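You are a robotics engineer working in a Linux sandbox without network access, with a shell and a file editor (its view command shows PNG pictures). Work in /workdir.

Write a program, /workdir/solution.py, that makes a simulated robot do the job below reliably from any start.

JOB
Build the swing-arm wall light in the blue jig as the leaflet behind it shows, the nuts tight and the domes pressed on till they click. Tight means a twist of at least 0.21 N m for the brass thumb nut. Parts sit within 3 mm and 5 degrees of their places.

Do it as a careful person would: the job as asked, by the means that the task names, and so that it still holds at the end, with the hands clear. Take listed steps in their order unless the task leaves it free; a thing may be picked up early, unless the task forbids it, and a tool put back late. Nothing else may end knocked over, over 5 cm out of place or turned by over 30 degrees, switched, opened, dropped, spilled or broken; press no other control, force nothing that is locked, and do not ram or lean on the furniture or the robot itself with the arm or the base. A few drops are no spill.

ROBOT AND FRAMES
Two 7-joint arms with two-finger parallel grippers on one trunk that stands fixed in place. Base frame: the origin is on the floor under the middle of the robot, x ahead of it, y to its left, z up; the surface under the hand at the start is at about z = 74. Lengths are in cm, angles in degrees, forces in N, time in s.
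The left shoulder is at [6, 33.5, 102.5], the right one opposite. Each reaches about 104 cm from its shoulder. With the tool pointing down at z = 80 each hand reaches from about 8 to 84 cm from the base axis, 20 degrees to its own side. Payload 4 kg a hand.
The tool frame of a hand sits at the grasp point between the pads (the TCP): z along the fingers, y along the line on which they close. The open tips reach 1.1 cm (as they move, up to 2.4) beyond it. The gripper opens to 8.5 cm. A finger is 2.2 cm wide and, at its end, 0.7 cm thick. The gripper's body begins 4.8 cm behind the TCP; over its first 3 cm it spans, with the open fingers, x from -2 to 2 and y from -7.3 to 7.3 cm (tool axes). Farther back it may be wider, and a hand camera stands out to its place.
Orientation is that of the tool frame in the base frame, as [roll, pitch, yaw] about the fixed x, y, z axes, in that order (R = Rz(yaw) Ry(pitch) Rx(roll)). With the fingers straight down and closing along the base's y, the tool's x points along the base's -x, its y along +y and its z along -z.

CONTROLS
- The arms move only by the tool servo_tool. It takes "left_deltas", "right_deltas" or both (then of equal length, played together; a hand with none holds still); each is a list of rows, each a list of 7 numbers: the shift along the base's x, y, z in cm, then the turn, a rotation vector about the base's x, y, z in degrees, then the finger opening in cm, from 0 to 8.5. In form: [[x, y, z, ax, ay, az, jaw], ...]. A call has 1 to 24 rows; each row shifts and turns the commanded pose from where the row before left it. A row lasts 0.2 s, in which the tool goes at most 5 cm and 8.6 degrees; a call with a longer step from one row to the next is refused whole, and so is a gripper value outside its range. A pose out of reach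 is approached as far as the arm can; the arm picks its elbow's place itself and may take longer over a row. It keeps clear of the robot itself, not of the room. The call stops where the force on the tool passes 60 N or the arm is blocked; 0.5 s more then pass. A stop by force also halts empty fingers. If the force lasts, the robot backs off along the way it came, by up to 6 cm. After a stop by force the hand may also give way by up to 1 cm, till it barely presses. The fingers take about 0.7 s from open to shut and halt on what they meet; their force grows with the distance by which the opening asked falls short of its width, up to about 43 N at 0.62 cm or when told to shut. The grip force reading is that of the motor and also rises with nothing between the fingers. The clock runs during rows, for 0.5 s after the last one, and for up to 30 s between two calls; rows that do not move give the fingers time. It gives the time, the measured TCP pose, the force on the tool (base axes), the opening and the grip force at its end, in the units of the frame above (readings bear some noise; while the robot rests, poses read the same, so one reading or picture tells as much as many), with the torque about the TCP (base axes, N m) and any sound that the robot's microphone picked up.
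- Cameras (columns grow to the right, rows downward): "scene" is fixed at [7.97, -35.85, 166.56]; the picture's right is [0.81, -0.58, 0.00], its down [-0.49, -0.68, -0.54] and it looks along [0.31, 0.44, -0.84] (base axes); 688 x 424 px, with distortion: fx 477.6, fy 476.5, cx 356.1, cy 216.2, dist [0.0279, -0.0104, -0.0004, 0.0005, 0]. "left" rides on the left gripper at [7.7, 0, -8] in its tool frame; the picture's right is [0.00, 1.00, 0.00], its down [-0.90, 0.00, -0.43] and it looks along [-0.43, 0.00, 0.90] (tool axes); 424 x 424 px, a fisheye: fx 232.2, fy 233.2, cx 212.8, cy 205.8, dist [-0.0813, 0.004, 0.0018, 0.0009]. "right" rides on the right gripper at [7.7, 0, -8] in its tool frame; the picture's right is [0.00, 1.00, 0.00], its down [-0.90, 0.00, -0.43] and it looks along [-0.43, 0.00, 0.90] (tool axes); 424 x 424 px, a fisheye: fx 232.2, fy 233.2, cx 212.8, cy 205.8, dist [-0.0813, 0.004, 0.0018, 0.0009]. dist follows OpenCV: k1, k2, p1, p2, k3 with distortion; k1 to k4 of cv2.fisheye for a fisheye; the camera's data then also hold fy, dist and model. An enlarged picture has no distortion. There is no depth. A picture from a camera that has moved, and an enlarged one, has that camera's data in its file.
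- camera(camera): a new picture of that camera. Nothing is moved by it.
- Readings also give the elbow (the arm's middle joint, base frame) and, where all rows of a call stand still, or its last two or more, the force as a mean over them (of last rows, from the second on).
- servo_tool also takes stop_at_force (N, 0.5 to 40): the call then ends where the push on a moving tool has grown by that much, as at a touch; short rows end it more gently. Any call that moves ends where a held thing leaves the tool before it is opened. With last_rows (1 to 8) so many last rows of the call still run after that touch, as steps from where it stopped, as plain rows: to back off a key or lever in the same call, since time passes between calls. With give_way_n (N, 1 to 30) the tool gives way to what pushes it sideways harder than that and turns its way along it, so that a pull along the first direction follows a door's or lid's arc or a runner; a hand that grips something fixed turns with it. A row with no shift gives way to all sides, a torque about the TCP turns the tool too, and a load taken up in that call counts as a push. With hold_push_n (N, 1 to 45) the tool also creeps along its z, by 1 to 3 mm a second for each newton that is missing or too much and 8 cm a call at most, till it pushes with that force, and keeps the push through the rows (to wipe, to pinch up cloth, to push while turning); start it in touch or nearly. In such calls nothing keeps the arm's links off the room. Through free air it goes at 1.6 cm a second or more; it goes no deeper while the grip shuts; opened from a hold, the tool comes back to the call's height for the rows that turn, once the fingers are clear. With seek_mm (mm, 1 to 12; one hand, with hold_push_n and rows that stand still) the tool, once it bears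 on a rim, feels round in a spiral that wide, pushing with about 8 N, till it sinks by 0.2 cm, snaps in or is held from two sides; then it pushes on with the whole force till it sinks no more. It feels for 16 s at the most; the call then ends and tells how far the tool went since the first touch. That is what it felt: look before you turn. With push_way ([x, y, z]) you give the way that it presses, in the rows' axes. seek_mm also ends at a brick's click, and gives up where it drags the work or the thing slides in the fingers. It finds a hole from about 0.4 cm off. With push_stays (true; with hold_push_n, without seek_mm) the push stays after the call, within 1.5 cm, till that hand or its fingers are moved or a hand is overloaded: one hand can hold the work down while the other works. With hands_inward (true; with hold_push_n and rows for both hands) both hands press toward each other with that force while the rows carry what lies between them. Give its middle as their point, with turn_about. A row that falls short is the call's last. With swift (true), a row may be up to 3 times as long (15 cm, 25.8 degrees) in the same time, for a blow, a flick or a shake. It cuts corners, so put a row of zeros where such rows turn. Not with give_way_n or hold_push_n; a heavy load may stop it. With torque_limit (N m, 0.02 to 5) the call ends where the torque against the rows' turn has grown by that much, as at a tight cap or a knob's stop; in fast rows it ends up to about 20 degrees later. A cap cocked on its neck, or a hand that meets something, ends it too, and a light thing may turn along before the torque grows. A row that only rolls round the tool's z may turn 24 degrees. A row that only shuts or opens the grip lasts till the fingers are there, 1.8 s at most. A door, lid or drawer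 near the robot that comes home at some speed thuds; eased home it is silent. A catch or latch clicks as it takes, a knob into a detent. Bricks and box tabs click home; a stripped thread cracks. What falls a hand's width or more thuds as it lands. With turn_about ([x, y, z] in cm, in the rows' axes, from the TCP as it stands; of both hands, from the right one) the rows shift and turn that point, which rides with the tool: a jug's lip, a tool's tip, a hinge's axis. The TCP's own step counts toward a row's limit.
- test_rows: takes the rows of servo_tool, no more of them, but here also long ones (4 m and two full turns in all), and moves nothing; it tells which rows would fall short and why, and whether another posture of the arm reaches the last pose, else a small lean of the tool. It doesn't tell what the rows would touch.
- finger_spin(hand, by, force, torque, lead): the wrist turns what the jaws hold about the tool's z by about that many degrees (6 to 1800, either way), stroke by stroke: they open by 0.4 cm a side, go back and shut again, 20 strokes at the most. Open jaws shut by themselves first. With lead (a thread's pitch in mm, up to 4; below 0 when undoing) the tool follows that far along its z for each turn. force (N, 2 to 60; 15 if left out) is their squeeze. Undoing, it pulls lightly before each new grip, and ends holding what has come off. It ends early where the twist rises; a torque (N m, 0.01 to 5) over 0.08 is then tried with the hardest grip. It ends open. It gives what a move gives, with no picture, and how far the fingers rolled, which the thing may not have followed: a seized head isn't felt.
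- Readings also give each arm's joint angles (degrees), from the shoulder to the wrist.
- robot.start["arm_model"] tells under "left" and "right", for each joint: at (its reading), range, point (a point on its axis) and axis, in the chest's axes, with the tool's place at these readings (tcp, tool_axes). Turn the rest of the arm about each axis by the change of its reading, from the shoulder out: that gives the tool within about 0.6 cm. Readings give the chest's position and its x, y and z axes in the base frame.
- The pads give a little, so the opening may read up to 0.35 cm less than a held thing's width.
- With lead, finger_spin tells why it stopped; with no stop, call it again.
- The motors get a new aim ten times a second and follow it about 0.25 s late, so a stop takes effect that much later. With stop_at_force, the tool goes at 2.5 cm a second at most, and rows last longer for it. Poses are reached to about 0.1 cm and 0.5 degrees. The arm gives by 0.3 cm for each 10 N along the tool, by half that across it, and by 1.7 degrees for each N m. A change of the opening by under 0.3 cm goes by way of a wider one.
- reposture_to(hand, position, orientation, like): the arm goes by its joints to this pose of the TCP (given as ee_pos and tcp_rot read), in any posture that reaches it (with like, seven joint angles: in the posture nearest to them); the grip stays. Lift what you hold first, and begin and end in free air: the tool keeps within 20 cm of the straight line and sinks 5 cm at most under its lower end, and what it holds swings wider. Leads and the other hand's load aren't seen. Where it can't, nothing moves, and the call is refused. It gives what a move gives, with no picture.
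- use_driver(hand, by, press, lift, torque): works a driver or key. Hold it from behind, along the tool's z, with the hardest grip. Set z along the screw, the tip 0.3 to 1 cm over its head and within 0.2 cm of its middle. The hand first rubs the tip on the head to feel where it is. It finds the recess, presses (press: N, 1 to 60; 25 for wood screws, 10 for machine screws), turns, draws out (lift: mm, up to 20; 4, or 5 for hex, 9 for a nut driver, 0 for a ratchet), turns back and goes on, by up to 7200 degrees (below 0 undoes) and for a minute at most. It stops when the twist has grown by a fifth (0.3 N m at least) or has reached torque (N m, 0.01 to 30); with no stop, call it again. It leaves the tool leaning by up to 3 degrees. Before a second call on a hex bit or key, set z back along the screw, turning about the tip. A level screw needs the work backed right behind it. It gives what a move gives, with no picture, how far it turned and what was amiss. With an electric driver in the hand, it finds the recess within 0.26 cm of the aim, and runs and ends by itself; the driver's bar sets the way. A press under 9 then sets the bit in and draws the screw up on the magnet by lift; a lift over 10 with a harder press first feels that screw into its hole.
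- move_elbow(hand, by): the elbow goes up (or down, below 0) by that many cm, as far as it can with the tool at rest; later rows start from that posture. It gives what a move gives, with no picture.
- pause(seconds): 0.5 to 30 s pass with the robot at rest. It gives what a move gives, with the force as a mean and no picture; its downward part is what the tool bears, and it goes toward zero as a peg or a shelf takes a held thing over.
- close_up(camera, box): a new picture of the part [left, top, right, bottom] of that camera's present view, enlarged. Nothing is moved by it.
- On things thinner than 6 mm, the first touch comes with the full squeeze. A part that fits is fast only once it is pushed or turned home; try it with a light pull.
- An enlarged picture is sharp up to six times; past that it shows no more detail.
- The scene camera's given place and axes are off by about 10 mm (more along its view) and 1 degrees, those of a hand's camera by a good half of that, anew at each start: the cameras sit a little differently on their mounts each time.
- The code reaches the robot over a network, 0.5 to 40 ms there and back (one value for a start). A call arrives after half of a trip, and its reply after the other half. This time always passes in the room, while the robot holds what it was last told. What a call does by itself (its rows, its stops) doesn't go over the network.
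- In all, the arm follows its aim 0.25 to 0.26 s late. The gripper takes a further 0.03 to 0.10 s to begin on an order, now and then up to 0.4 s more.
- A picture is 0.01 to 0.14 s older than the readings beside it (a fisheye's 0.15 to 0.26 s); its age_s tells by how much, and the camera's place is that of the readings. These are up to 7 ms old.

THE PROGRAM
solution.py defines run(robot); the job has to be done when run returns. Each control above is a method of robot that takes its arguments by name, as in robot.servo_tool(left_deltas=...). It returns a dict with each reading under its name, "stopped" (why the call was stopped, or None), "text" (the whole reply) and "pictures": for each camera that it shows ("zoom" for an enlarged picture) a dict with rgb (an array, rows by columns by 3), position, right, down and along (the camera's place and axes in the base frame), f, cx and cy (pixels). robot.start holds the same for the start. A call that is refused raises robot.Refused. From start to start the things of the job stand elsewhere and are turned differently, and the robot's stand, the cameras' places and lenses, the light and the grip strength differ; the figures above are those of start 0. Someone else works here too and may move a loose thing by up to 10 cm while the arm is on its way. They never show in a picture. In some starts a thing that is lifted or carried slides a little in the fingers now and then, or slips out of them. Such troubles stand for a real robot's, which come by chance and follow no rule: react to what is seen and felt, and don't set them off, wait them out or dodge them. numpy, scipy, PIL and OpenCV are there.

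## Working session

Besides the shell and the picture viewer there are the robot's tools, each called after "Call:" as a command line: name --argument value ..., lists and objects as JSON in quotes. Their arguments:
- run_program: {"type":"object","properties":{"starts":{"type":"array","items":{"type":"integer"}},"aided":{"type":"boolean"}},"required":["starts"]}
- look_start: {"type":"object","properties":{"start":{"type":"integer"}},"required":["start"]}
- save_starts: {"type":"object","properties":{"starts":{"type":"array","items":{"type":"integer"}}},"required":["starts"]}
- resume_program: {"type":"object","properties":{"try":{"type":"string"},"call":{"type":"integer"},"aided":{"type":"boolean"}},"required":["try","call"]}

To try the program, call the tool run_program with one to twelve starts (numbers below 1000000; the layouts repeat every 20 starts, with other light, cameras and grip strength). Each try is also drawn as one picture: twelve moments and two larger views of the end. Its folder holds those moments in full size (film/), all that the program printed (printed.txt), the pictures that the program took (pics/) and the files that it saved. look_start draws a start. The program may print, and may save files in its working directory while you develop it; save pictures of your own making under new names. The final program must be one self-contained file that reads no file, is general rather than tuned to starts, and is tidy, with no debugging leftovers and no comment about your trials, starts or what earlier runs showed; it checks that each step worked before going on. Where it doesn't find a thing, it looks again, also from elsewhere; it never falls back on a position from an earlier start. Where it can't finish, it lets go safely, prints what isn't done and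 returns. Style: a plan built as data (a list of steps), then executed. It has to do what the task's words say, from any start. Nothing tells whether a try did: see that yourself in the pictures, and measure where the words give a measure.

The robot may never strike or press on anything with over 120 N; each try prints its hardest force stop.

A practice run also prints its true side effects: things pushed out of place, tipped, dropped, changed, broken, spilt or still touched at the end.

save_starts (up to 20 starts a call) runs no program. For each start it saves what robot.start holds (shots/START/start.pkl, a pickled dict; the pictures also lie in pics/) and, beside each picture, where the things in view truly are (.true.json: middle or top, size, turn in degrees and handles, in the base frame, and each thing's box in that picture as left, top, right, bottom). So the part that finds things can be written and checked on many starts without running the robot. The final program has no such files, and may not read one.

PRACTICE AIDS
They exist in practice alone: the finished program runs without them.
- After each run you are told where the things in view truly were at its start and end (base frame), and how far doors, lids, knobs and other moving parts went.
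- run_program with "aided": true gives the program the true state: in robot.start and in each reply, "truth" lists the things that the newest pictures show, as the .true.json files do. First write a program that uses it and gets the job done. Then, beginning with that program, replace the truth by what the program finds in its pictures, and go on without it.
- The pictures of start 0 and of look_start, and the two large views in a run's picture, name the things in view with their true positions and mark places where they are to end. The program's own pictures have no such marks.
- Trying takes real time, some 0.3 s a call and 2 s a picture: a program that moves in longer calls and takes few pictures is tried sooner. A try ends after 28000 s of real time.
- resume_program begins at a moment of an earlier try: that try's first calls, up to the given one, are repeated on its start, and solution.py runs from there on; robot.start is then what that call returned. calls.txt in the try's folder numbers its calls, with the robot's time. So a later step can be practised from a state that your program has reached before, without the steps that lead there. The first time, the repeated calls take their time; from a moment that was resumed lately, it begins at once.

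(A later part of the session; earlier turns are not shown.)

```bash
cd /workdir && cat src/e_cell.py
```

```text
# ---------------------------------------------------------------- the work place


def spot_jig(views, height):
    """How well the jig's blue plate shows, and the jig's rough pose."""
    step = 0.5
    xs, ys = np.arange(10, 100, step), np.arange(-70, 70, step)
    cells = np.stack([*np.meshgrid(xs, ys, indexing="ij"), np.full((len(xs), len(ys)), height)], -1)
    votes, count = np.zeros(cells.shape[:2]), np.zeros(cells.shape[:2])
    for view in views:
        pixels = view.project(cells)
        light, _, yellow = np.moveaxis(view.sample(pixels), -1, 0)
        seen = view.inside(pixels) & view.unblocked(cells.reshape(-1, 3)).reshape(light.shape)
        weight = seen / norm(cells - view.eye) ** 4
        votes += weight * np.clip((-yellow - 9) / 5, -1, 1)
        count += weight
    blue = (votes / np.maximum(count, 1e-12)).astype(np.float32)
    plate = JIG.solids[0]
    middle, half = plate.mean(0) * [1, 1, 0], np.ptp(plate, axis=0)[:2] / 2
    offsets = np.stack(np.meshgrid(*[np.arange(-26, 26.1, step)] * 2, indexing="ij"), -1)
    best = (-1.0, None, None)
    for yaw in range(-90, 90, 2):
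        outside = (np.abs(offsets @ turn(yaw * Z)[:2, :2]) - half).max(-1)
        inner, outer = outside < 0, (outside >= 0) & (outside < 2.5)
        match = cv2.filter2D(blue, -1, (inner / inner.sum() - outer / outer.sum()) / 2, borderType=cv2.BORDER_CONSTANT)
        best = max(best, (match.max(), yaw, cells.reshape(-1, 3)[match.argmax()]), key=lambda entry: entry[0])
    score, yaw, place = best
    return score, pose(place - PLATE_TOP * Z, turn(yaw * Z)) @ pose(-middle)


def adjust(views, mounts, frame, edges_of, tolerance):
    """One step that brings the cameras' mounts and the jig's level pose into line with the pictures."""
    found = [(view, edges) for view in views if (edges := edges_of(view, frame)) is not None]
    before = np.array(mounts)

    def moved(step):
        for mount, value in zip(mounts, before + step[4:].reshape(-1, 6)):
            mount[:] = value
        return nudged(frame, np.r_[step[:3], 0, 0, step[3]])

    def errors(step):
        jig = moved(step)
        return np.concatenate([misfit(view, edges, jig) for view, edges in found])

    weights = np.concatenate([edges.strength * 12 / len(edges.points) for _, edges in found])
    stiffness = np.r_[np.full(4, 0.01), np.tile([4, 4, 1, 4, 4, 4], len(mounts))]
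    return moved(solve(errors, weights, stiffness, np.r_[np.zeros(4), before.ravel()], tolerance))


def grid(xs, ys, step):
    return np.array(list(itertools.product(np.arange(*xs, step), np.arange(*ys, step), [0.0])))


TABLE_HEIGHT = 74.0
# the wrist's turn and the tool's lean; the camera's distance, the angle off the fingers and the radius shown
CALIBRATION_LOOKS = [(-130, 0, 30, 8, 11), (-70, 28, 21, 22, 7), (-10, 0, 19, -5, 7),
                     (60, -28, 21, 22, 7), (125, 0, 24, 25, 9)]
# the wrist's turn, the spots that the left hand looks at, and the area searched (x, y in the jig's frame)
SURVEYS = [(-90, [(0, 13), (-15, 12), (-17, 38), (1, 41)], ((-30, 14), (-56, 56))),
           (10, [(-3, 24), (2, 4), (-22, 4), (-24, 28), (-22, 54), (2, 54)], ((-34, 24), (-72, 72)))]


class Cell:
    """The robot, and what it knows of the things before it."""

    def __init__(self, robot):
        self.robot, self.reading = robot, dict(robot.start)
        self.hands = [Hand(self, "left", 1), Hand(self, "right", -1)]
        self.jig, self.loose, self.placed, self.setbacks, self.clicks = None, [], {}, [], 0

    def call(self, control, **arguments):
        try:
            reply = getattr(self.robot, control)(**arguments)
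        except self.robot.Refused as why:
            raise Trouble(f"{control} was refused ({why})") from why
        if "time" in reply:
            self.reading = reply
        self.clicks += "snap" in reply["text"] or "click" in reply["text"]
        if "heard" in reply["text"]: dbg("   sound", notes(reply)[:100])  #D
        return reply

    def find_jig(self):
        views = []
        for hand in self.hands:
            views.append(View(hand.lens, hand))
            views[-1].blockers = [(gripper(hand.read("opening")), hand.tool)]
        for x in (50, 38, 62, None):
            score, self.jig = spot_jig(views, TABLE_HEIGHT + BOARD_HEIGHT + PLATE_TOP)
            if score > 0.6:
                return
            if x is None:
                raise Trouble("the blue jig is not to be seen")
            for hand in self.hands:
                point = np.array([x, 22.0 * hand.side, TABLE_HEIGHT])
                views.append(hand.look_from(hand.viewpoint(point, 40, -90 * hand.side)))

    def calibrate(self):
        """Each hand looks at its end of the jig from all round; that gives its camera's mount and the jig's pose."""
        views, patch = [], {hand: np.r_[POCKETS[hand.name], 3.0] + 2.0 * X for hand in self.hands}
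        for hand in self.hands:
            self.make_room_for(hand)
            point = apply(self.jig, patch[hand])
            across = unit((point - hand.shoulder) * [1, 1, 0]) * hand.side
            for wrist, lean, distance, off, radius in CALIBRATION_LOOKS:
                frames = [hand.viewpoint(point, distance, wrist * hand.side, lean * share * across, off)
                          for share in (1.0, 0.7, 0.4, 0.0)]
                views.append(hand.look_from(next(filter(hand.may_reach, frames), frames[-1]), [point], radius))
        mounts = [hand.mount for hand in self.hands]
        for reach, tolerance in ((3, 1.0), (2, 0.5), (1, 0.2), (1, 0.1)):
            self.jig = adjust(views, mounts, self.jig,
                              lambda view, jig: match_patch(view, JIG, jig, reach, patch[view.hand], 5.5), tolerance)
        for reach in (0.2, 0.15, 0.15, 0.1, 0.1, 0.1, 0.07, 0.07, 0.07):
            self.jig = adjust(views, mounts, self.jig, lambda view, jig: find_edges(view, JIG, jig, reach), reach / 2.5)
        for hand in self.hands:
            hand.wood = self.wood_colour([view for view in views if view.hand is hand])
        scores = [agreement([view], JIG, self.jig) for view in views]
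        dbg("jig", self.jig[:3, 3], heading(self.jig[:3, 0]), *mounts, np.array(scores))  #D
        if np.mean(scores) < 0.3:
            raise Trouble("the pictures of the jig do not agree")

    def wood_colour(self, views):
        points = grid((-22, 9), (-39, 40), 1.0)
        points = apply(self.jig, points[JIG.gap(points) > 1.5])
        pixels = [view.project(points) for view in views]
        pixels = [seen[view.inside(seen)].round().astype(int) for view, seen in zip(views, pixels)]
        return np.median(np.vstack([view.rgb[seen[:, 1], seen[:, 0]] for view, seen in zip(views, pixels)]), axis=0)

    def park(self, hand):
        place = hand.shoulder + [38, 14 * hand.side, 0]
        rest = hand.upright(place, -70 * hand.side)
        if hand.twisted or (norm(hand.error(rest)[0]) > 2 and not hand.can_go(rest)):
            with contextlib.suppress(OutOfReach):
                hand.move(shifted(hand.aim, max(place[2] - hand.aim[2, 3], 0) * Z))
            with contextlib.suppress(Trouble):
                hand.unwind(rest)
        if norm(hand.error(rest)[0]) > 2:
            with contextlib.suppress(OutOfReach):
                hand.travel(rest)

    def other(self, hand):
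        return next(other for other in self.hands if other is not hand)

    def make_room_for(self, hand):
        """Takes the other hand out of the way, and this one out of an awkward posture."""
        self.park(self.other(hand))
        if hand.twisted:
            self.park(hand)

    def hand_for(self, place):
        """The hand that works best, fingers down, at that place; the other one is taken out of its way."""
        hand = min(self.hands, key=lambda hand: strain(hand, hand.upright(place)) + norm(hand.aim[:3, 3] - place) / 30)
        self.make_room_for(hand)
        return hand

    def look_over(self, wrist, spots):
        views = []
        for hand in sorted(self.hands, key=lambda hand: hand.aim[2, 3]):
            self.make_room_for(hand)
            for x, y in spots:
                point = apply(self.jig, (x, y * hand.side, 0))
                views.append(hand.look_from(hand.viewpoint(point, 35, wrist * hand.side, off=8), [point], 17))
            hand.wood = self.wood_colour(views[-len(spots):])
        return views

    def close_views(self, part):
        """Views of the part from near by, each from another side."""
        hand = self.hand_for(part.middle)
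        for wrist in (-70, 20, 110):
            frame = hand.viewpoint(part.middle, 16 + part.shape.radius, wrist * hand.side)
            if hand.may_reach(frame) and not collides(frame, WIDE_OPEN, self.things(), 0.5):
                yield hand.look_from(frame, part.corners)

    def look_closer(self, part):
        """Measures a doubtful reading anew."""
        views, others = list(itertools.islice(self.close_views(part), 2)), self.around(part)
        refit(views, part, (1, 1, 1, 8, 8, 10), (*COARSE[:2], *FINE), others)
        was = part.quality  #D
        part.quality = agreement(views, part.shape, part.frame, others, 0.5)
        dbg("   closer", [v.number for v in views], part.kind, part.middle, tilt(part.frame), was, part.quality)  #D
        for view in views: keep_fit(view, part.kind, part.frame)  #D

    def layers(self, area, raised):
        """The places where a part may rest: the ground, and if so asked some heights on and beside what stands."""
        ground = self.ground(grid(*area, 0.5))
        tops = self.skyline(ground)
        room = np.where(tops > self.jig[2, 3] + PLATE_TOP + 0.3, tops - ground[:, 2], 0)
        return [ground, *(ground[room > height - 0.7] + height * Z for height in (2, 3.7, 5.4, 7) if raised)]

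    def survey(self):
        """Finds the parts that are not built in yet; for missing ones it tries odd poses, then looks from elsewhere."""
        def keep_best():
            found.sort(key=lambda part: -part.quality)
            self.loose = [part for kind, count in wanted.items()
                          for part in [part for part in found if part.kind == kind and part.quality > LIKELY][:count]]
            return wanted - Counter(part.kind for part in self.loose if part.quality > SURE)

        wanted = missing = Counter(slot.kind for slot in SLOTS if slot not in self.placed)
        views, found = [], []
        for (wrist, spots, area), rests in itertools.product(SURVEYS, (USUAL_RESTS, ODD_RESTS)):
            if not missing:
                break
            if rests is USUAL_RESTS:
                views += self.look_over(wrist, spots)
            built = [part for part in self.placed.values() if part.kind != "nut"
                     or agreement(views, part.shape, part.frame, self.around(part)) > 0.35]
            found += find_parts(views, {kind: rests[kind] for kind in missing}, self.layers(area, rests is ODD_RESTS),
                                built + [part for part in found if part.quality > SURE])
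            found = distinct(found, views, built)
            missing = keep_best()
            dbg("   missing", dict(missing), "%.0f" % _time.process_time())  #D
            doubtful = [part for part in found if part.quality <= SURE and part.kind in missing][:8]
            found = [part for part in found if part.quality > SURE] + doubtful
            for part in doubtful:
                if part.kind in missing:
                    self.look_closer(part)
                    missing = keep_best()
        for part in self.loose:
            self.level(part, views)
        dbg("survey", *("%s %.2f %s %.0f;" % (p.kind, p.quality, p.middle.round(1), tilt(p.frame)) for p in self.loose))  #D
        check_survey(self)  #D

    def level(self, part, views):
        """A part that seems to lie flat on what is under it is taken to do just that, if the views agree."""
        slant = turn_onto(part.frame[:3, 2], np.sign(part.frame[2, 2]) * Z)
        frame = pose(part.frame[:3, 3], turn(slant) @ part.frame[:3, :3])
        floor = self.ground(apply(inverse(self.jig), [part.middle]) * [1, 1, 0])[0, 2]
        error = apply(frame, part.shape.corners)[:, 2].min() - floor
        if part.kind not in SLOPES and norm(slant) < (2 if part.kind == "arm" else 6) and abs(error) < 1.5:
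            others = self.around(part)
            frame = fit(views, part.shape, shifted(frame, -error * Z), (0.6, 0.6, 0.005, 0.02, 0.02, 6), (0.6, *FINE),
                        others=others)
            flat, free = (agreement(views, part.shape, either, others) for either in (frame, part.frame))
            if flat > free - (0.3 if error < 0.45 else 0.05):
                part.frame = frame

    def ground(self, spots):
        """The places on the table, the board, the jig's plate or a peg at these spots of the jig's frame."""
        raised = np.minimum(JIG.gap(spots + 0.5 * Z), PEGS.gap(spots + 0.5 * Z)) < 0
        height = np.where(raised, PLATE_TOP, np.where(BOARD.gap(spots - 0.5 * Z) < 0, 0, -BOARD_HEIGHT))
        return apply(self.jig, spots + height[:, None] * Z)

    def skyline(self, points):
        """The height of the highest known thing within a few cm of each point."""
        def cells(places):
            index = np.clip(np.round(2 * (places - self.jig[:3, 3])) + 200, 0, 399).astype(int)
            return index[..., 0], index[..., 1]
        tops = np.vstack([apply(frame, shape.points) for shape, frame in self.things() if shape is not TABLE])
        field = np.full((400, 400), self.jig[2, 3] + PLATE_TOP)
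        np.maximum.at(field, cells(tops), tops[:, 2])
        return cv2.dilate(field, cv2.getStructuringElement(cv2.MORPH_ELLIPSE, (11, 11)))[cells(points)]

    def over_jig(self, points):
        return JIG.gap(apply(inverse(self.jig), points) * [1, 1, 0] + 0.5 * Z).min() < 0

    def things(self, *but):
        """The shapes and poses of all that is known to stand here."""
        parts = [part for part in [*self.loose, *self.placed.values()] if not any(part is other for other in but)]
        return [(shape, self.jig) for shape in (JIG, PEGS, BOARD, TABLE)] + [(part.shape, part.frame) for part in parts]

    def around(self, part, *but):
        """What may hide a bit of this part."""
        return [(shape, frame) for shape, frame in self.things(part, *but) if shape not in (BOARD, TABLE)
                and norm(apply(frame, shape.middle) - part.middle) < shape.radius + part.shape.radius + 6]


def collides(tool, opening, things, margin):
    """Whether the gripper at that pose, or within the margin to its sides, would meet any of the things."""
    shape = gripper(opening)
    sideways = margin * np.array([(1, 1, 0), (1, -1, 0), (-1, 1, 0), (-1, -1, 0)])
    points = apply(tool, (shape.points[:, None] + sideways).reshape(-1, 3))
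    for thing, frame in things:
        local = apply(inverse(frame), points)
        local = local[((local > thing.corners.min(0) - 0.1) & (local < thing.corners.max(0) + 0.1)).all(1)]
        if len(local) and (thing.gap(local).min() < 0.05
                           or shape.gap(apply(inverse(tool) @ frame, thing.points[::2])).min() < 0.05):
            return True
    return False
```

```bash
cd /workdir && cat src/g_skills.py
```

```text
# ---------------------------------------------------------------- picking and placing

# How far above its final height a part may be let go.
PROUD = {"pivot": 0.25, "washer": 0.9, "nut": 1.3, "dome": 0.95, **dict.fromkeys(("arm", *SLOPES), 0.45)}
# Where a part is aimed at each try to put it in, in the jig's axes.
AIMS = [(0, 0), (0, 0), (0.14, 0), (-0.14, 0), (0, 0.16), (0, -0.16)]


def track(cell, part, views):
    """Measures a loose part's pose anew."""
    lean = 1.0 if part.kind in ROUND + ("arm",) and tilt(part.frame) < 5 else 4.0
    others = cell.around(part)
    refit(views, part, (0.6, 0.6, 0.4, lean, lean, 6), (0.6, *FINE), others)
    if part.kind in SLOPES:
        part.frame = fit_roll(views, part.frame)
    cell.level(part, views)
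    part.quality = agreement(views[-1:], part.shape, part.frame, others)
    dbg("   track", views[-1].number, part.kind, part.middle, tilt(part.frame), heading(part.frame[:3, 0]), part.quality)  #D
    keep_fit(views[-1], part.kind, part.frame)  #D
    if part.quality < LIKELY:
        raise Trouble(f"the {part.kind} is not where it was")


def close_in(cell, choice):
    """Comes near the part in two steps, looking at each; tells whether the part lies as the choice had it."""
    part, hand, views = choice.part, choice.hand, []
    planned, back = part.frame @ choice.grip, pose(-(5.0 if part.kind == "pivot" else 3.2) * Z)
    dbg("PICK", part.kind, hand.name, part.middle, choice.cost, choice.opening, choice.site.point, *yaw_and_lean(choice.grip[:3, :3]), "lean %.0f" % lean_of(planned))  #D
    hand.jaw = WIDE_OPEN
    hand.travel(planned @ pose(-10 * Z))
    for margin in (1.5, 0.8):
        view = hand.picture(part.corners, margin)
        if view.unblocked(part.corners, cell.around(part)).mean() > 0.35:
            views.append(view)
            track(cell, part, views)
        change = inverse(planned) @ part.frame @ choice.grip
        if norm(change[:3, 3]) > 1.0 or norm(turn_vector(change[:3, :3])) > 12:
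            dbg("   replan", change[:3, 3], turn_vector(change[:3, :3]))  #D
            hand.move(planned @ pose(-10 * Z))
            return False
        hand.jaw = choice.opening
        hand.move(part.frame @ choice.grip @ back, stride=3.0)
    hand.settle(part.frame @ choice.grip @ back, within=0.1)
    return True


def take_hold(hand, part, site, tool):
    """Slides the open fingers round the part, up to that pose, and shuts them."""
    distance = hand.error(tool)[0] @ tool[:3, 2] + SCRAPE.get(part.kind, 0)
    if hand.feel(tool[:3, 2], distance, 5, stride=0.45) < distance - 0.35:
        raise Trouble(f"the fingers met something on their way round the {part.kind}")
    hand.set_jaw(0)
    dbg("   gripped", part.kind, hand.read("opening"), hand.read("grasp_force"), *hand.error(tool), hand.read("force"))  #D
    if abs(hand.read("opening") - site.width + 0.1) > 0.45:
        raise Trouble(f"the fingers did not close on the {part.kind}")
    hand.load, hand.site, hand.hold = part, site, inverse(hand.tool) @ part.frame
    hand.hold[1, 3] -= apply(hand.hold, site.point)[1]


def pick_up(cell, choice):
    part, hand, tool = choice.part, choice.hand, choice.part.frame @ choice.grip
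    cell.setbacks.append((hand, tool, 3.0))
    take_hold(hand, part, choice.site, tool)
    cell.setbacks.pop()
    cell.loose.remove(part)
    hand.move(shifted(hand.aim, 2.0 * Z), stride=1.0)


def look_at_load(hand, also=np.empty((0, 3))):
    """Measures how the part sits in the fingers, even if it has slid or swung; gives a view that holds `also` too."""
    part = hand.load
    for margin in (1.0, 3.0, 1.0):
        view = hand.picture(np.vstack([apply(hand.tool @ hand.hold, part.shape.corners), also]), margin)
        about, frame = view.tool @ pose(apply(hand.hold, hand.site.point)), view.tool @ hand.hold
        if margin > 1:
            starts = [nudged(about, [0, 0, slide, 0, swing, 0]) @ inverse(about) @ frame
                      for slide in (0, 0.9, 1.8) for swing in (0, -12, 12, -25, 25, -40, 40)]
            leeway, reaches = (0.6, 0.1, 0.6, 8, 10, 12), (1.2, 1.0, 0.8, 0.6, *FINE)
        else:
            starts = [frame @ pose(axes=axes) for axes in VAGUE_TURNS["pivot"][:None if part.kind == "pivot" else 1]]
            leeway, reaches = (0.5, 0.1, 0.4, 3, 4 if part.kind == "dome" else 8, 5), (0.5, *FINE)
        frame = best_fit([view], part.shape, starts, leeway, reaches, about)
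        quality = agreement([view], part.shape, frame)
        change = inverse(about) @ frame @ inverse(hand.hold) @ inverse(view.tool) @ about  #D
        dbg("   held", view.number, part.kind, "moved", change[:3, 3], turn_vector(change[:3, :3]), quality)  #D
        keep_fit(view, part.kind, frame)  #D
        if quality > 0.6:
            hand.hold = inverse(view.tool) @ frame
            view.blockers.append((part.shape, frame))
            if margin == 1 and quality > 0.68:
                return view
    if quality > 0.6:
        return view
    raise Trouble(f"the {part.kind} cannot be made out in the fingers")


def look_at_pivots(cell, slot, view):
    """Measures anew where the tips of the slot's pivots are, if they show well."""
    for pivot in (cell.placed[PIVOTS[pocket]] for pocket in slot.pockets):
        others = cell.around(pivot)
        frame = fit([view], pivot.shape, pivot.frame, (0.1, 0.1, 0.02, 0.8, 0.8, 2), (0.3, 0.2, 0.15, 0.1, 0.07),
                    pose(pivot.frame[:3, 3]), others)
        tip = apply(frame, (PIVOT_HEIGHT + 0.05) * Z)
        dbg("   pivot", view.number, tip[:2] - pivot.frame[:2, 3], tilt(frame), view.unblocked(tip[None], others)[0], agreement([view], pivot.shape, frame, others))  #D
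        keep_fit(view, "pivot", frame)  #D
        if view.unblocked(tip[None], others)[0] and agreement([view], pivot.shape, frame, others) > 0.4:
            pivot.frame[:2, 3] = tip[:2]


def past_load(hand, tool, points):
    """A pose beside that one from which the camera sees the points past the fingers and their load."""
    def hidden(frame):
        eye = apply(frame, CAMERA[:3, 3])
        return sum(np.isfinite(shape.hits(apply(inverse(at), eye), apply(inverse(at), points), 0.7)).any(0).sum()
                   for shape, at in ((gripper(hand.read("opening")), frame), (hand.load.shape, frame @ hand.hold)))
    steps = [(0, 0), (-1, 0), (-2, 0), (-3, 0), (0, 3.5), (0, -3.5), (0, 5), (0, -5)]
    frames = [shifted(tool, tool[:3, :2] @ step * [1, 1, 0]) for step in steps]
    return min(filter(hand.may_reach, frames), key=hidden, default=tool)


def best_seat(cell, hand, targets):
    """Of the poses in which the held part may end, the one that suits the hand best."""
    things = cell.things()

    def cost(seat):
        tool = seat @ inverse(hand.hold)
        return (strain(hand, tool) + norm(hand.error(tool)[1]) / 150
                + 5 * cramped(tool, hand.site.width, things))
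    seat = min(targets, key=cost)
    if not np.isfinite(cost(seat)):
        raise Trouble(f"the {hand.load.kind}'s place is out of reach with this grip")
    return seat


def height_over(hand, seat):
    return (hand.tool @ hand.hold)[2, 3] - seat[2, 3]


def lower(hand, seat, force=6):
    """Lowers the held part toward the seat till it bears; tells how far above the seat it is then."""
    hand.feel(-Z, height_over(hand, seat) + 0.25, force, stride=0.17)
    dbg("   lowered", hand.load.kind, "left", height_over(hand, seat), (hand.tool @ hand.hold)[:2, 3] - seat[:2, 3], hand.read("force"), hand.read("wrist_torque"))  #D
    return height_over(hand, seat)


def straighten(hand, seat):
    """Sets a part that binds on its way down level and central; a lamp or a bracket is rolled as the stud twists it."""
    look_at_load(hand)
    if hand.load.kind in SLOPES:
        hand.hold = hand.hold @ pose(axes=turn(-np.clip(60 * seat[:3, 0] @ hand.read("wrist_torque"), -3, 3) * X))
    hand.settle(shifted(seat, (height_over(hand, seat) + 0.15) * Z) @ inverse(hand.hold), within=0.1)


def insert(cell, hand, slot):
    """Brings the held part down into its slot; gives the pose that it has there."""
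    entry = POCKET_RIM if slot.kind == "pivot" else PIVOTS["left"].height + PIVOT_HEIGHT
    rise = entry - slot.height - hand.load.shape.solids[0][:, 2].min()
    tips = apply(cell.jig, [(*POCKETS[pocket], entry) for pocket in slot.pockets])
    for aim in AIMS:
        above = shifted(best_seat(cell, hand, seats(cell, slot)), (rise + 3.5) * Z) @ inverse(hand.hold)
        hand.travel(above if slot.kind == "pivot" else past_load(hand, above, tips))
        view = look_at_load(hand, np.vstack([tips, tips - 2 * Z]))
        if slot.kind != "pivot":
            look_at_pivots(cell, slot, view)
        seat = best_seat(cell, hand, seats(cell, slot))
        above = shifted(seat, cell.jig[:3, :2] @ aim + (rise + 0.3) * Z) @ inverse(hand.hold)
        hand.settle(above, heights=(2.0, 1.2, 0.6, 0.25, 0))
        height = lower(hand, seat)
        if PROUD[slot.kind] < height < rise - 0.15:
            straighten(hand, seat)
            height = lower(hand, seat, force=12)
        if slot.kind == "nut" and height < 0.45:
            hand.hold = hand.hold @ pose(axes=turn(180 * X))
            raise Trouble("the nut slides over the thread, so it is upside down")
        if height < PROUD[slot.kind]:
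            return shifted(seat, height * Z) if slot.kind in ("nut", "dome") else seat
    raise Trouble(f"the {slot.kind} does not go down into its place")


def let_go(hand):
    """Opens the fingers a little and draws them back."""
    hand.load = None
    hand.set_jaw(hand.read("opening") + 1.1)
    hand.move(shifted(hand.aim, -5.5 * hand.aim[:3, 2]), stride=2.0)


def confirm(cell, slot, part, view):
    """Tells whether the view shows the part in the slot, and notes it down if so."""
    others, proud = cell.around(part), PROUD[slot.kind]
    seat = shifted(part.frame, (cell.jig[2, 3] + slot.height - part.frame[2, 3]) * Z)
    leeway = (0.3, 0.3, 0.02, 0.1, 0.1, 3) if slot.kind == "pivot" else (0.1, 0.1, 0.3, 1, 1, 2)
    starts = [shifted(seat, rise * Z) for rise in np.arange(0, proud - 0.1, 0.4)]
    frame = best_fit([view], part.shape, starts, leeway, FINE, pose(seat[:3, 3]), others)
    quality, needed = agreement([view], part.shape, frame, others), 0.66 if slot.kind == "pivot" else LIKELY
    if slot.kind == "dome":
        # The eye under a bare nut has much the same outline, but it is black.
        quality *= view.suits(BRASS, apply(frame, lathe([(1.7, 1.9)])))
    dbg("   confirm", view.number, *slot[:2], frame[:3, 3] - seat[:3, 3], turn_vector(frame[:3, :3] @ seat[:3, :3].T), quality, needed)  #D
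    keep_fit(view, part.kind, frame)  #D
    if quality < needed or not -0.4 < frame[2, 3] - seat[2, 3] < proud or tilt(frame) > 5:
        return False
    if slot.kind not in ("nut", "dome"):
        frame[2, 3] = seat[2, 3]
    part.frame, cell.placed[slot] = frame, part
    if slot.kind not in ("pivot", "dome"):
        look_at_pivots(cell, slot, view)
    return True


def build_in(cell, hand, slot):
    part, clicks = hand.load, cell.clicks
    dbg("STEP", *slot)  #D
    part.frame = felt = insert(cell, hand, slot)
    part.fast = slot.kind == "dome" and cell.clicks > clicks
    let_go(hand)
    if not confirm(cell, slot, part, hand.picture(part.corners)):
        raise Trouble(f"the {slot.kind} is not seen in its place")
    part.frame[2, 3] = felt[2, 3]


def put_down(hand, target):
    dbg("PUT DOWN", hand.load.kind, apply(target, hand.load.shape.middle), "tilt %.0f" % tilt(target))  #D
    hand.travel(shifted(target, 2.0 * Z) @ inverse(hand.hold))
    lower(hand, target)
    let_go(hand)


def next_move(cell, slot):
    """The next grip toward filling the slot, and whether it leads right there.

    What lies on the jig comes first; where the fingers have no room at a part, its neighbours are moved."""
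    spares = [part for part in cell.loose if part.kind == slot.kind]
    fallen = sorted((part for part in cell.loose if part.quality > SURE and cell.over_jig(part.corners)),
                    key=lambda part: -part.middle[2])
    near = [part for part in cell.loose
            if part not in spares and any(part.gap(spare.corners).min() < 2.5 for spare in spares)]
    for parts in [*([part] for part in fallen), spares, near]:
        wanted = [part for part in parts if part in spares]
        if choice := choose(cell, ways_to_grip(cell, wanted, [SITES[slot.kind]]), seats(cell, slot)):
            return choice, True
        for part in parts:
            later = next(other for other in SLOTS if other.kind == part.kind and other not in cell.placed)
            if choice := relay(cell, part, seats(cell, later), on_plate=bool(wanted)):
                return choice, False
    raise Trouble(f"no {slot.kind} is seen that can be gripped and brought to its place")


def put_on(cell, slot):
    """Fills the slot; a part that lies awkwardly or in the way is first set down on a free spot."""
    cell.setbacks = [setback for setback in cell.setbacks if np.isfinite(setback[2])]
    for _ in range(12):
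        choice, direct = next_move(cell, slot)
        if in_reach(cell, choice) and close_in(cell, choice):
            pick_up(cell, choice)
            if direct:
                return build_in(cell, choice.hand, slot)
            if from_below(choice.grip):
                free_hand(cell, choice.hand)
            else:
                put_down(choice.hand, choice.target)
            cell.survey()
    raise Trouble(f"the {slot.kind} does not come to lie so that it can be gripped")


# ---------------------------------------------------------------- tightening and pressing

STROKE = 155


def twist_home(cell, hand):
    """Turns the nut with a firm twist; should the fingers slip before that, a lesser one still proves it tight."""
    for by, torque in ((360, 0.3), (360, 0.27), (120, 0.24), (180, 0.22)):
        hand.roll(60)
        reply = cell.call("finger_spin", hand=hand.name, by=by, torque=torque, lead=10 * NUT_LEAD)
        dbg("   spin", torque, notes(reply))  #D
        hand.aim = hand.tool
        if "twist" in reply["text"] and "torque asked for" in reply["text"]:
            return True
    return False


def tighten(cell, slot):
    """Runs the nut down with a light grip, which slips before the thread can suffer, then tries it for tightness."""
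    nut, grip = cell.placed[slot], SITES["nut"]
    lowest = seats(cell, slot)[0][:3, 3] + (tip_depth(grip.width) - grip.overlaps[0]) * Z
    height = nut.frame[2, 3] - cell.jig[2, 3] - slot.height
    hand = cell.hand_for(lowest)
    hand.jaw = grip.width + 0.9
    hand.travel(hand.upright(lowest + (height + 3) * Z, hand.wrist_turn(hand.aim)))
    for _ in range(int(height / NUT_LEAD * 360 / (2 * STROKE)) + 7):
        hand.roll(STROKE)
        hand.settle(hand.upright(lowest + max(height, 0) * Z, STROKE), within=0.15)
        hand.set_jaw(grip.width - 0.25)
        stop = hand.roll(-STROKE, torque_limit=0.1)
        dbg("   stroke", height, hand.tool[:3, 3] - lowest, hand.read("opening"), hand.read("grasp_force"), hand.read("wrist_torque"), hand.read("joint angles"))  #D
        hand.set_jaw(grip.width + 0.9)
        height -= NUT_LEAD * (STROKE - hand.wrist_turn(hand.aim)) / 360
        if (stop or height < -0.2) and twist_home(cell, hand):
            break
    else:
        raise Trouble("the nut does not come tight")
    hand.move(shifted(hand.aim, 5 * Z), stride=2.0)
    if not confirm(cell, slot, nut, hand.picture(nut.corners)) or nut.frame[2, 3] - cell.jig[2, 3] > slot.height + 0.55:
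        raise Trouble("the nut is not seen down on the eye")
    nut.fast = True


def press(cell, slot):
    """Pushes on the dome with the shut fingertips till it clicks."""
    dome = cell.placed[slot]
    home = seats(cell, slot)[0][:3, 3] + (DOME_HEIGHT + tip_depth(0)) * Z
    hand, clicks = cell.hand_for(home), cell.clicks
    hand.travel(hand.upright(home + 4 * Z, hand.wrist_turn(hand.aim)))
    hand.set_jaw(0)
    hand.settle(hand.upright(home + 1.5 * Z, hand.wrist_turn(hand.aim)), within=0.1)
    for force in (15, 30):
        if cell.clicks == clicks:
            hand.feel(-Z, 3.0, force, stride=0.2)
    height = hand.tool[2, 3] - home[2]
    dbg("   pressed", height, cell.clicks - clicks)  #D
    hand.move(shifted(hand.aim, 5 * Z), stride=2.0)
    hand.set_jaw(WIDE_OPEN)
    if height < -0.5 or not confirm(cell, slot, dome, hand.picture(dome.corners)):
        del cell.placed[slot]
        raise Trouble("the dome is not on the nut")
    if cell.clicks == clicks and abs(height) > 0.25:
        raise Trouble("the dome does not click on")
    dome.fast = True


# ---------------------------------------------------------------- after trouble


def hand_over(cell, giver):
    """Passes a part that is held from below to the other hand; the hands face each other, their fingers crossed."""
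    part, taker, site = giver.load, cell.other(giver), SITES[giver.load.kind]
    meeting = pose((42, 0, cell.jig[2, 3] + 21), turn(turn_onto(Z, taker.side * Y)))
    pairs = [(frame @ inverse(giver.hold), grip, frame @ grip) for axes in turns((Z, ANY_SPIN))
             for frame in [meeting @ pose(axes=axes)] for grip, _ in grips_at(site)]
    give, grip, _ = min((pair for pair in pairs if abs(pair[0][:3, 1] @ pair[2][:3, 1]) < 0.14),
                        key=lambda pair: max(abs(giver.wrist_turn(pair[0])), abs(taker.wrist_turn(pair[2])))
                        - 90 * min(pair[0][2, 0], pair[2][2, 0], 0))
    dbg("HAND OVER", part.kind, giver.name, giver.wrist_turn(give), taker.wrist_turn(give @ giver.hold @ grip))  #D
    for hand in cell.hands:
        cell.park(hand)
    giver.travel(give)
    look_at_load(giver)
    part.frame = giver.tool @ giver.hold
    tool = part.frame @ grip
    taker.jaw = site.width + 1.6
    taker.travel(tool @ pose(-12 * Z))
    taker.settle(tool @ pose(-3.2 * Z), within=0.1)
    take_hold(taker, part, site, tool)
    let_go(giver)
    taker.move(taker.aim @ pose(-5 * Z), stride=2.0)
    cell.park(giver)


def free_hand(cell, hand):
    """Sets down what is still held, the right way up, and lifts the fingers out from among the parts."""
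    if hand.load and from_below(inverse(hand.hold)):
        try:
            hand_over(cell, hand)
        except Trouble as why:
            print(f"turn a part over: {why}")
            let_go(cell.other(hand) if hand.load else hand)
        hand = hand if hand.load else cell.other(hand)
        cell.make_room_for(hand)
    if part := hand.load:
        part.frame = hand.tool @ hand.hold
        held = Choice(0, part, hand, hand.site, inverse(hand.hold))
        rests = free_rests(cell, part, on_plate=False)
        choices = (set_down_at(cell, held, rest, most_tilt) for most_tilt in (SELF_RIGHTING, 180) for rest in rests)
        choice = next((choice for choice in itertools.islice(filter(None, choices), 20)
                       if hand.can_go(shifted(choice.target, 8 * Z) @ held.grip, choice.target @ held.grip)), None)
        if choice:
            return put_down(hand, choice.target)
        hand.feel(-Z, part.middle[2] - cell.jig[2, 3] + BOARD_HEIGHT, 6)
    if hand.aim[2, 3] < cell.jig[2, 3] + CLEAR_HEIGHT + 3 or part:
        let_go(hand)


def take_stock(cell, begun):
    """Looks, from several sides if need be, at each begun slot that no later part covers; then for the loose parts."""
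    for hand in cell.hands:
        free_hand(cell, hand)
    for index, slot in reversed(list(enumerate(SLOTS))):
        part = cell.placed.get(slot) or Part(slot.kind, seats(cell, slot)[0])
        covered = any(later in cell.placed and set(later.pockets) & set(slot.pockets) for later in SLOTS[index + 1:])
        if slot in begun and not (covered or part.fast):
            if not any(confirm(cell, slot, part, view) for view in cell.close_views(part)):
                cell.placed.pop(slot, None)
    cell.survey()
```

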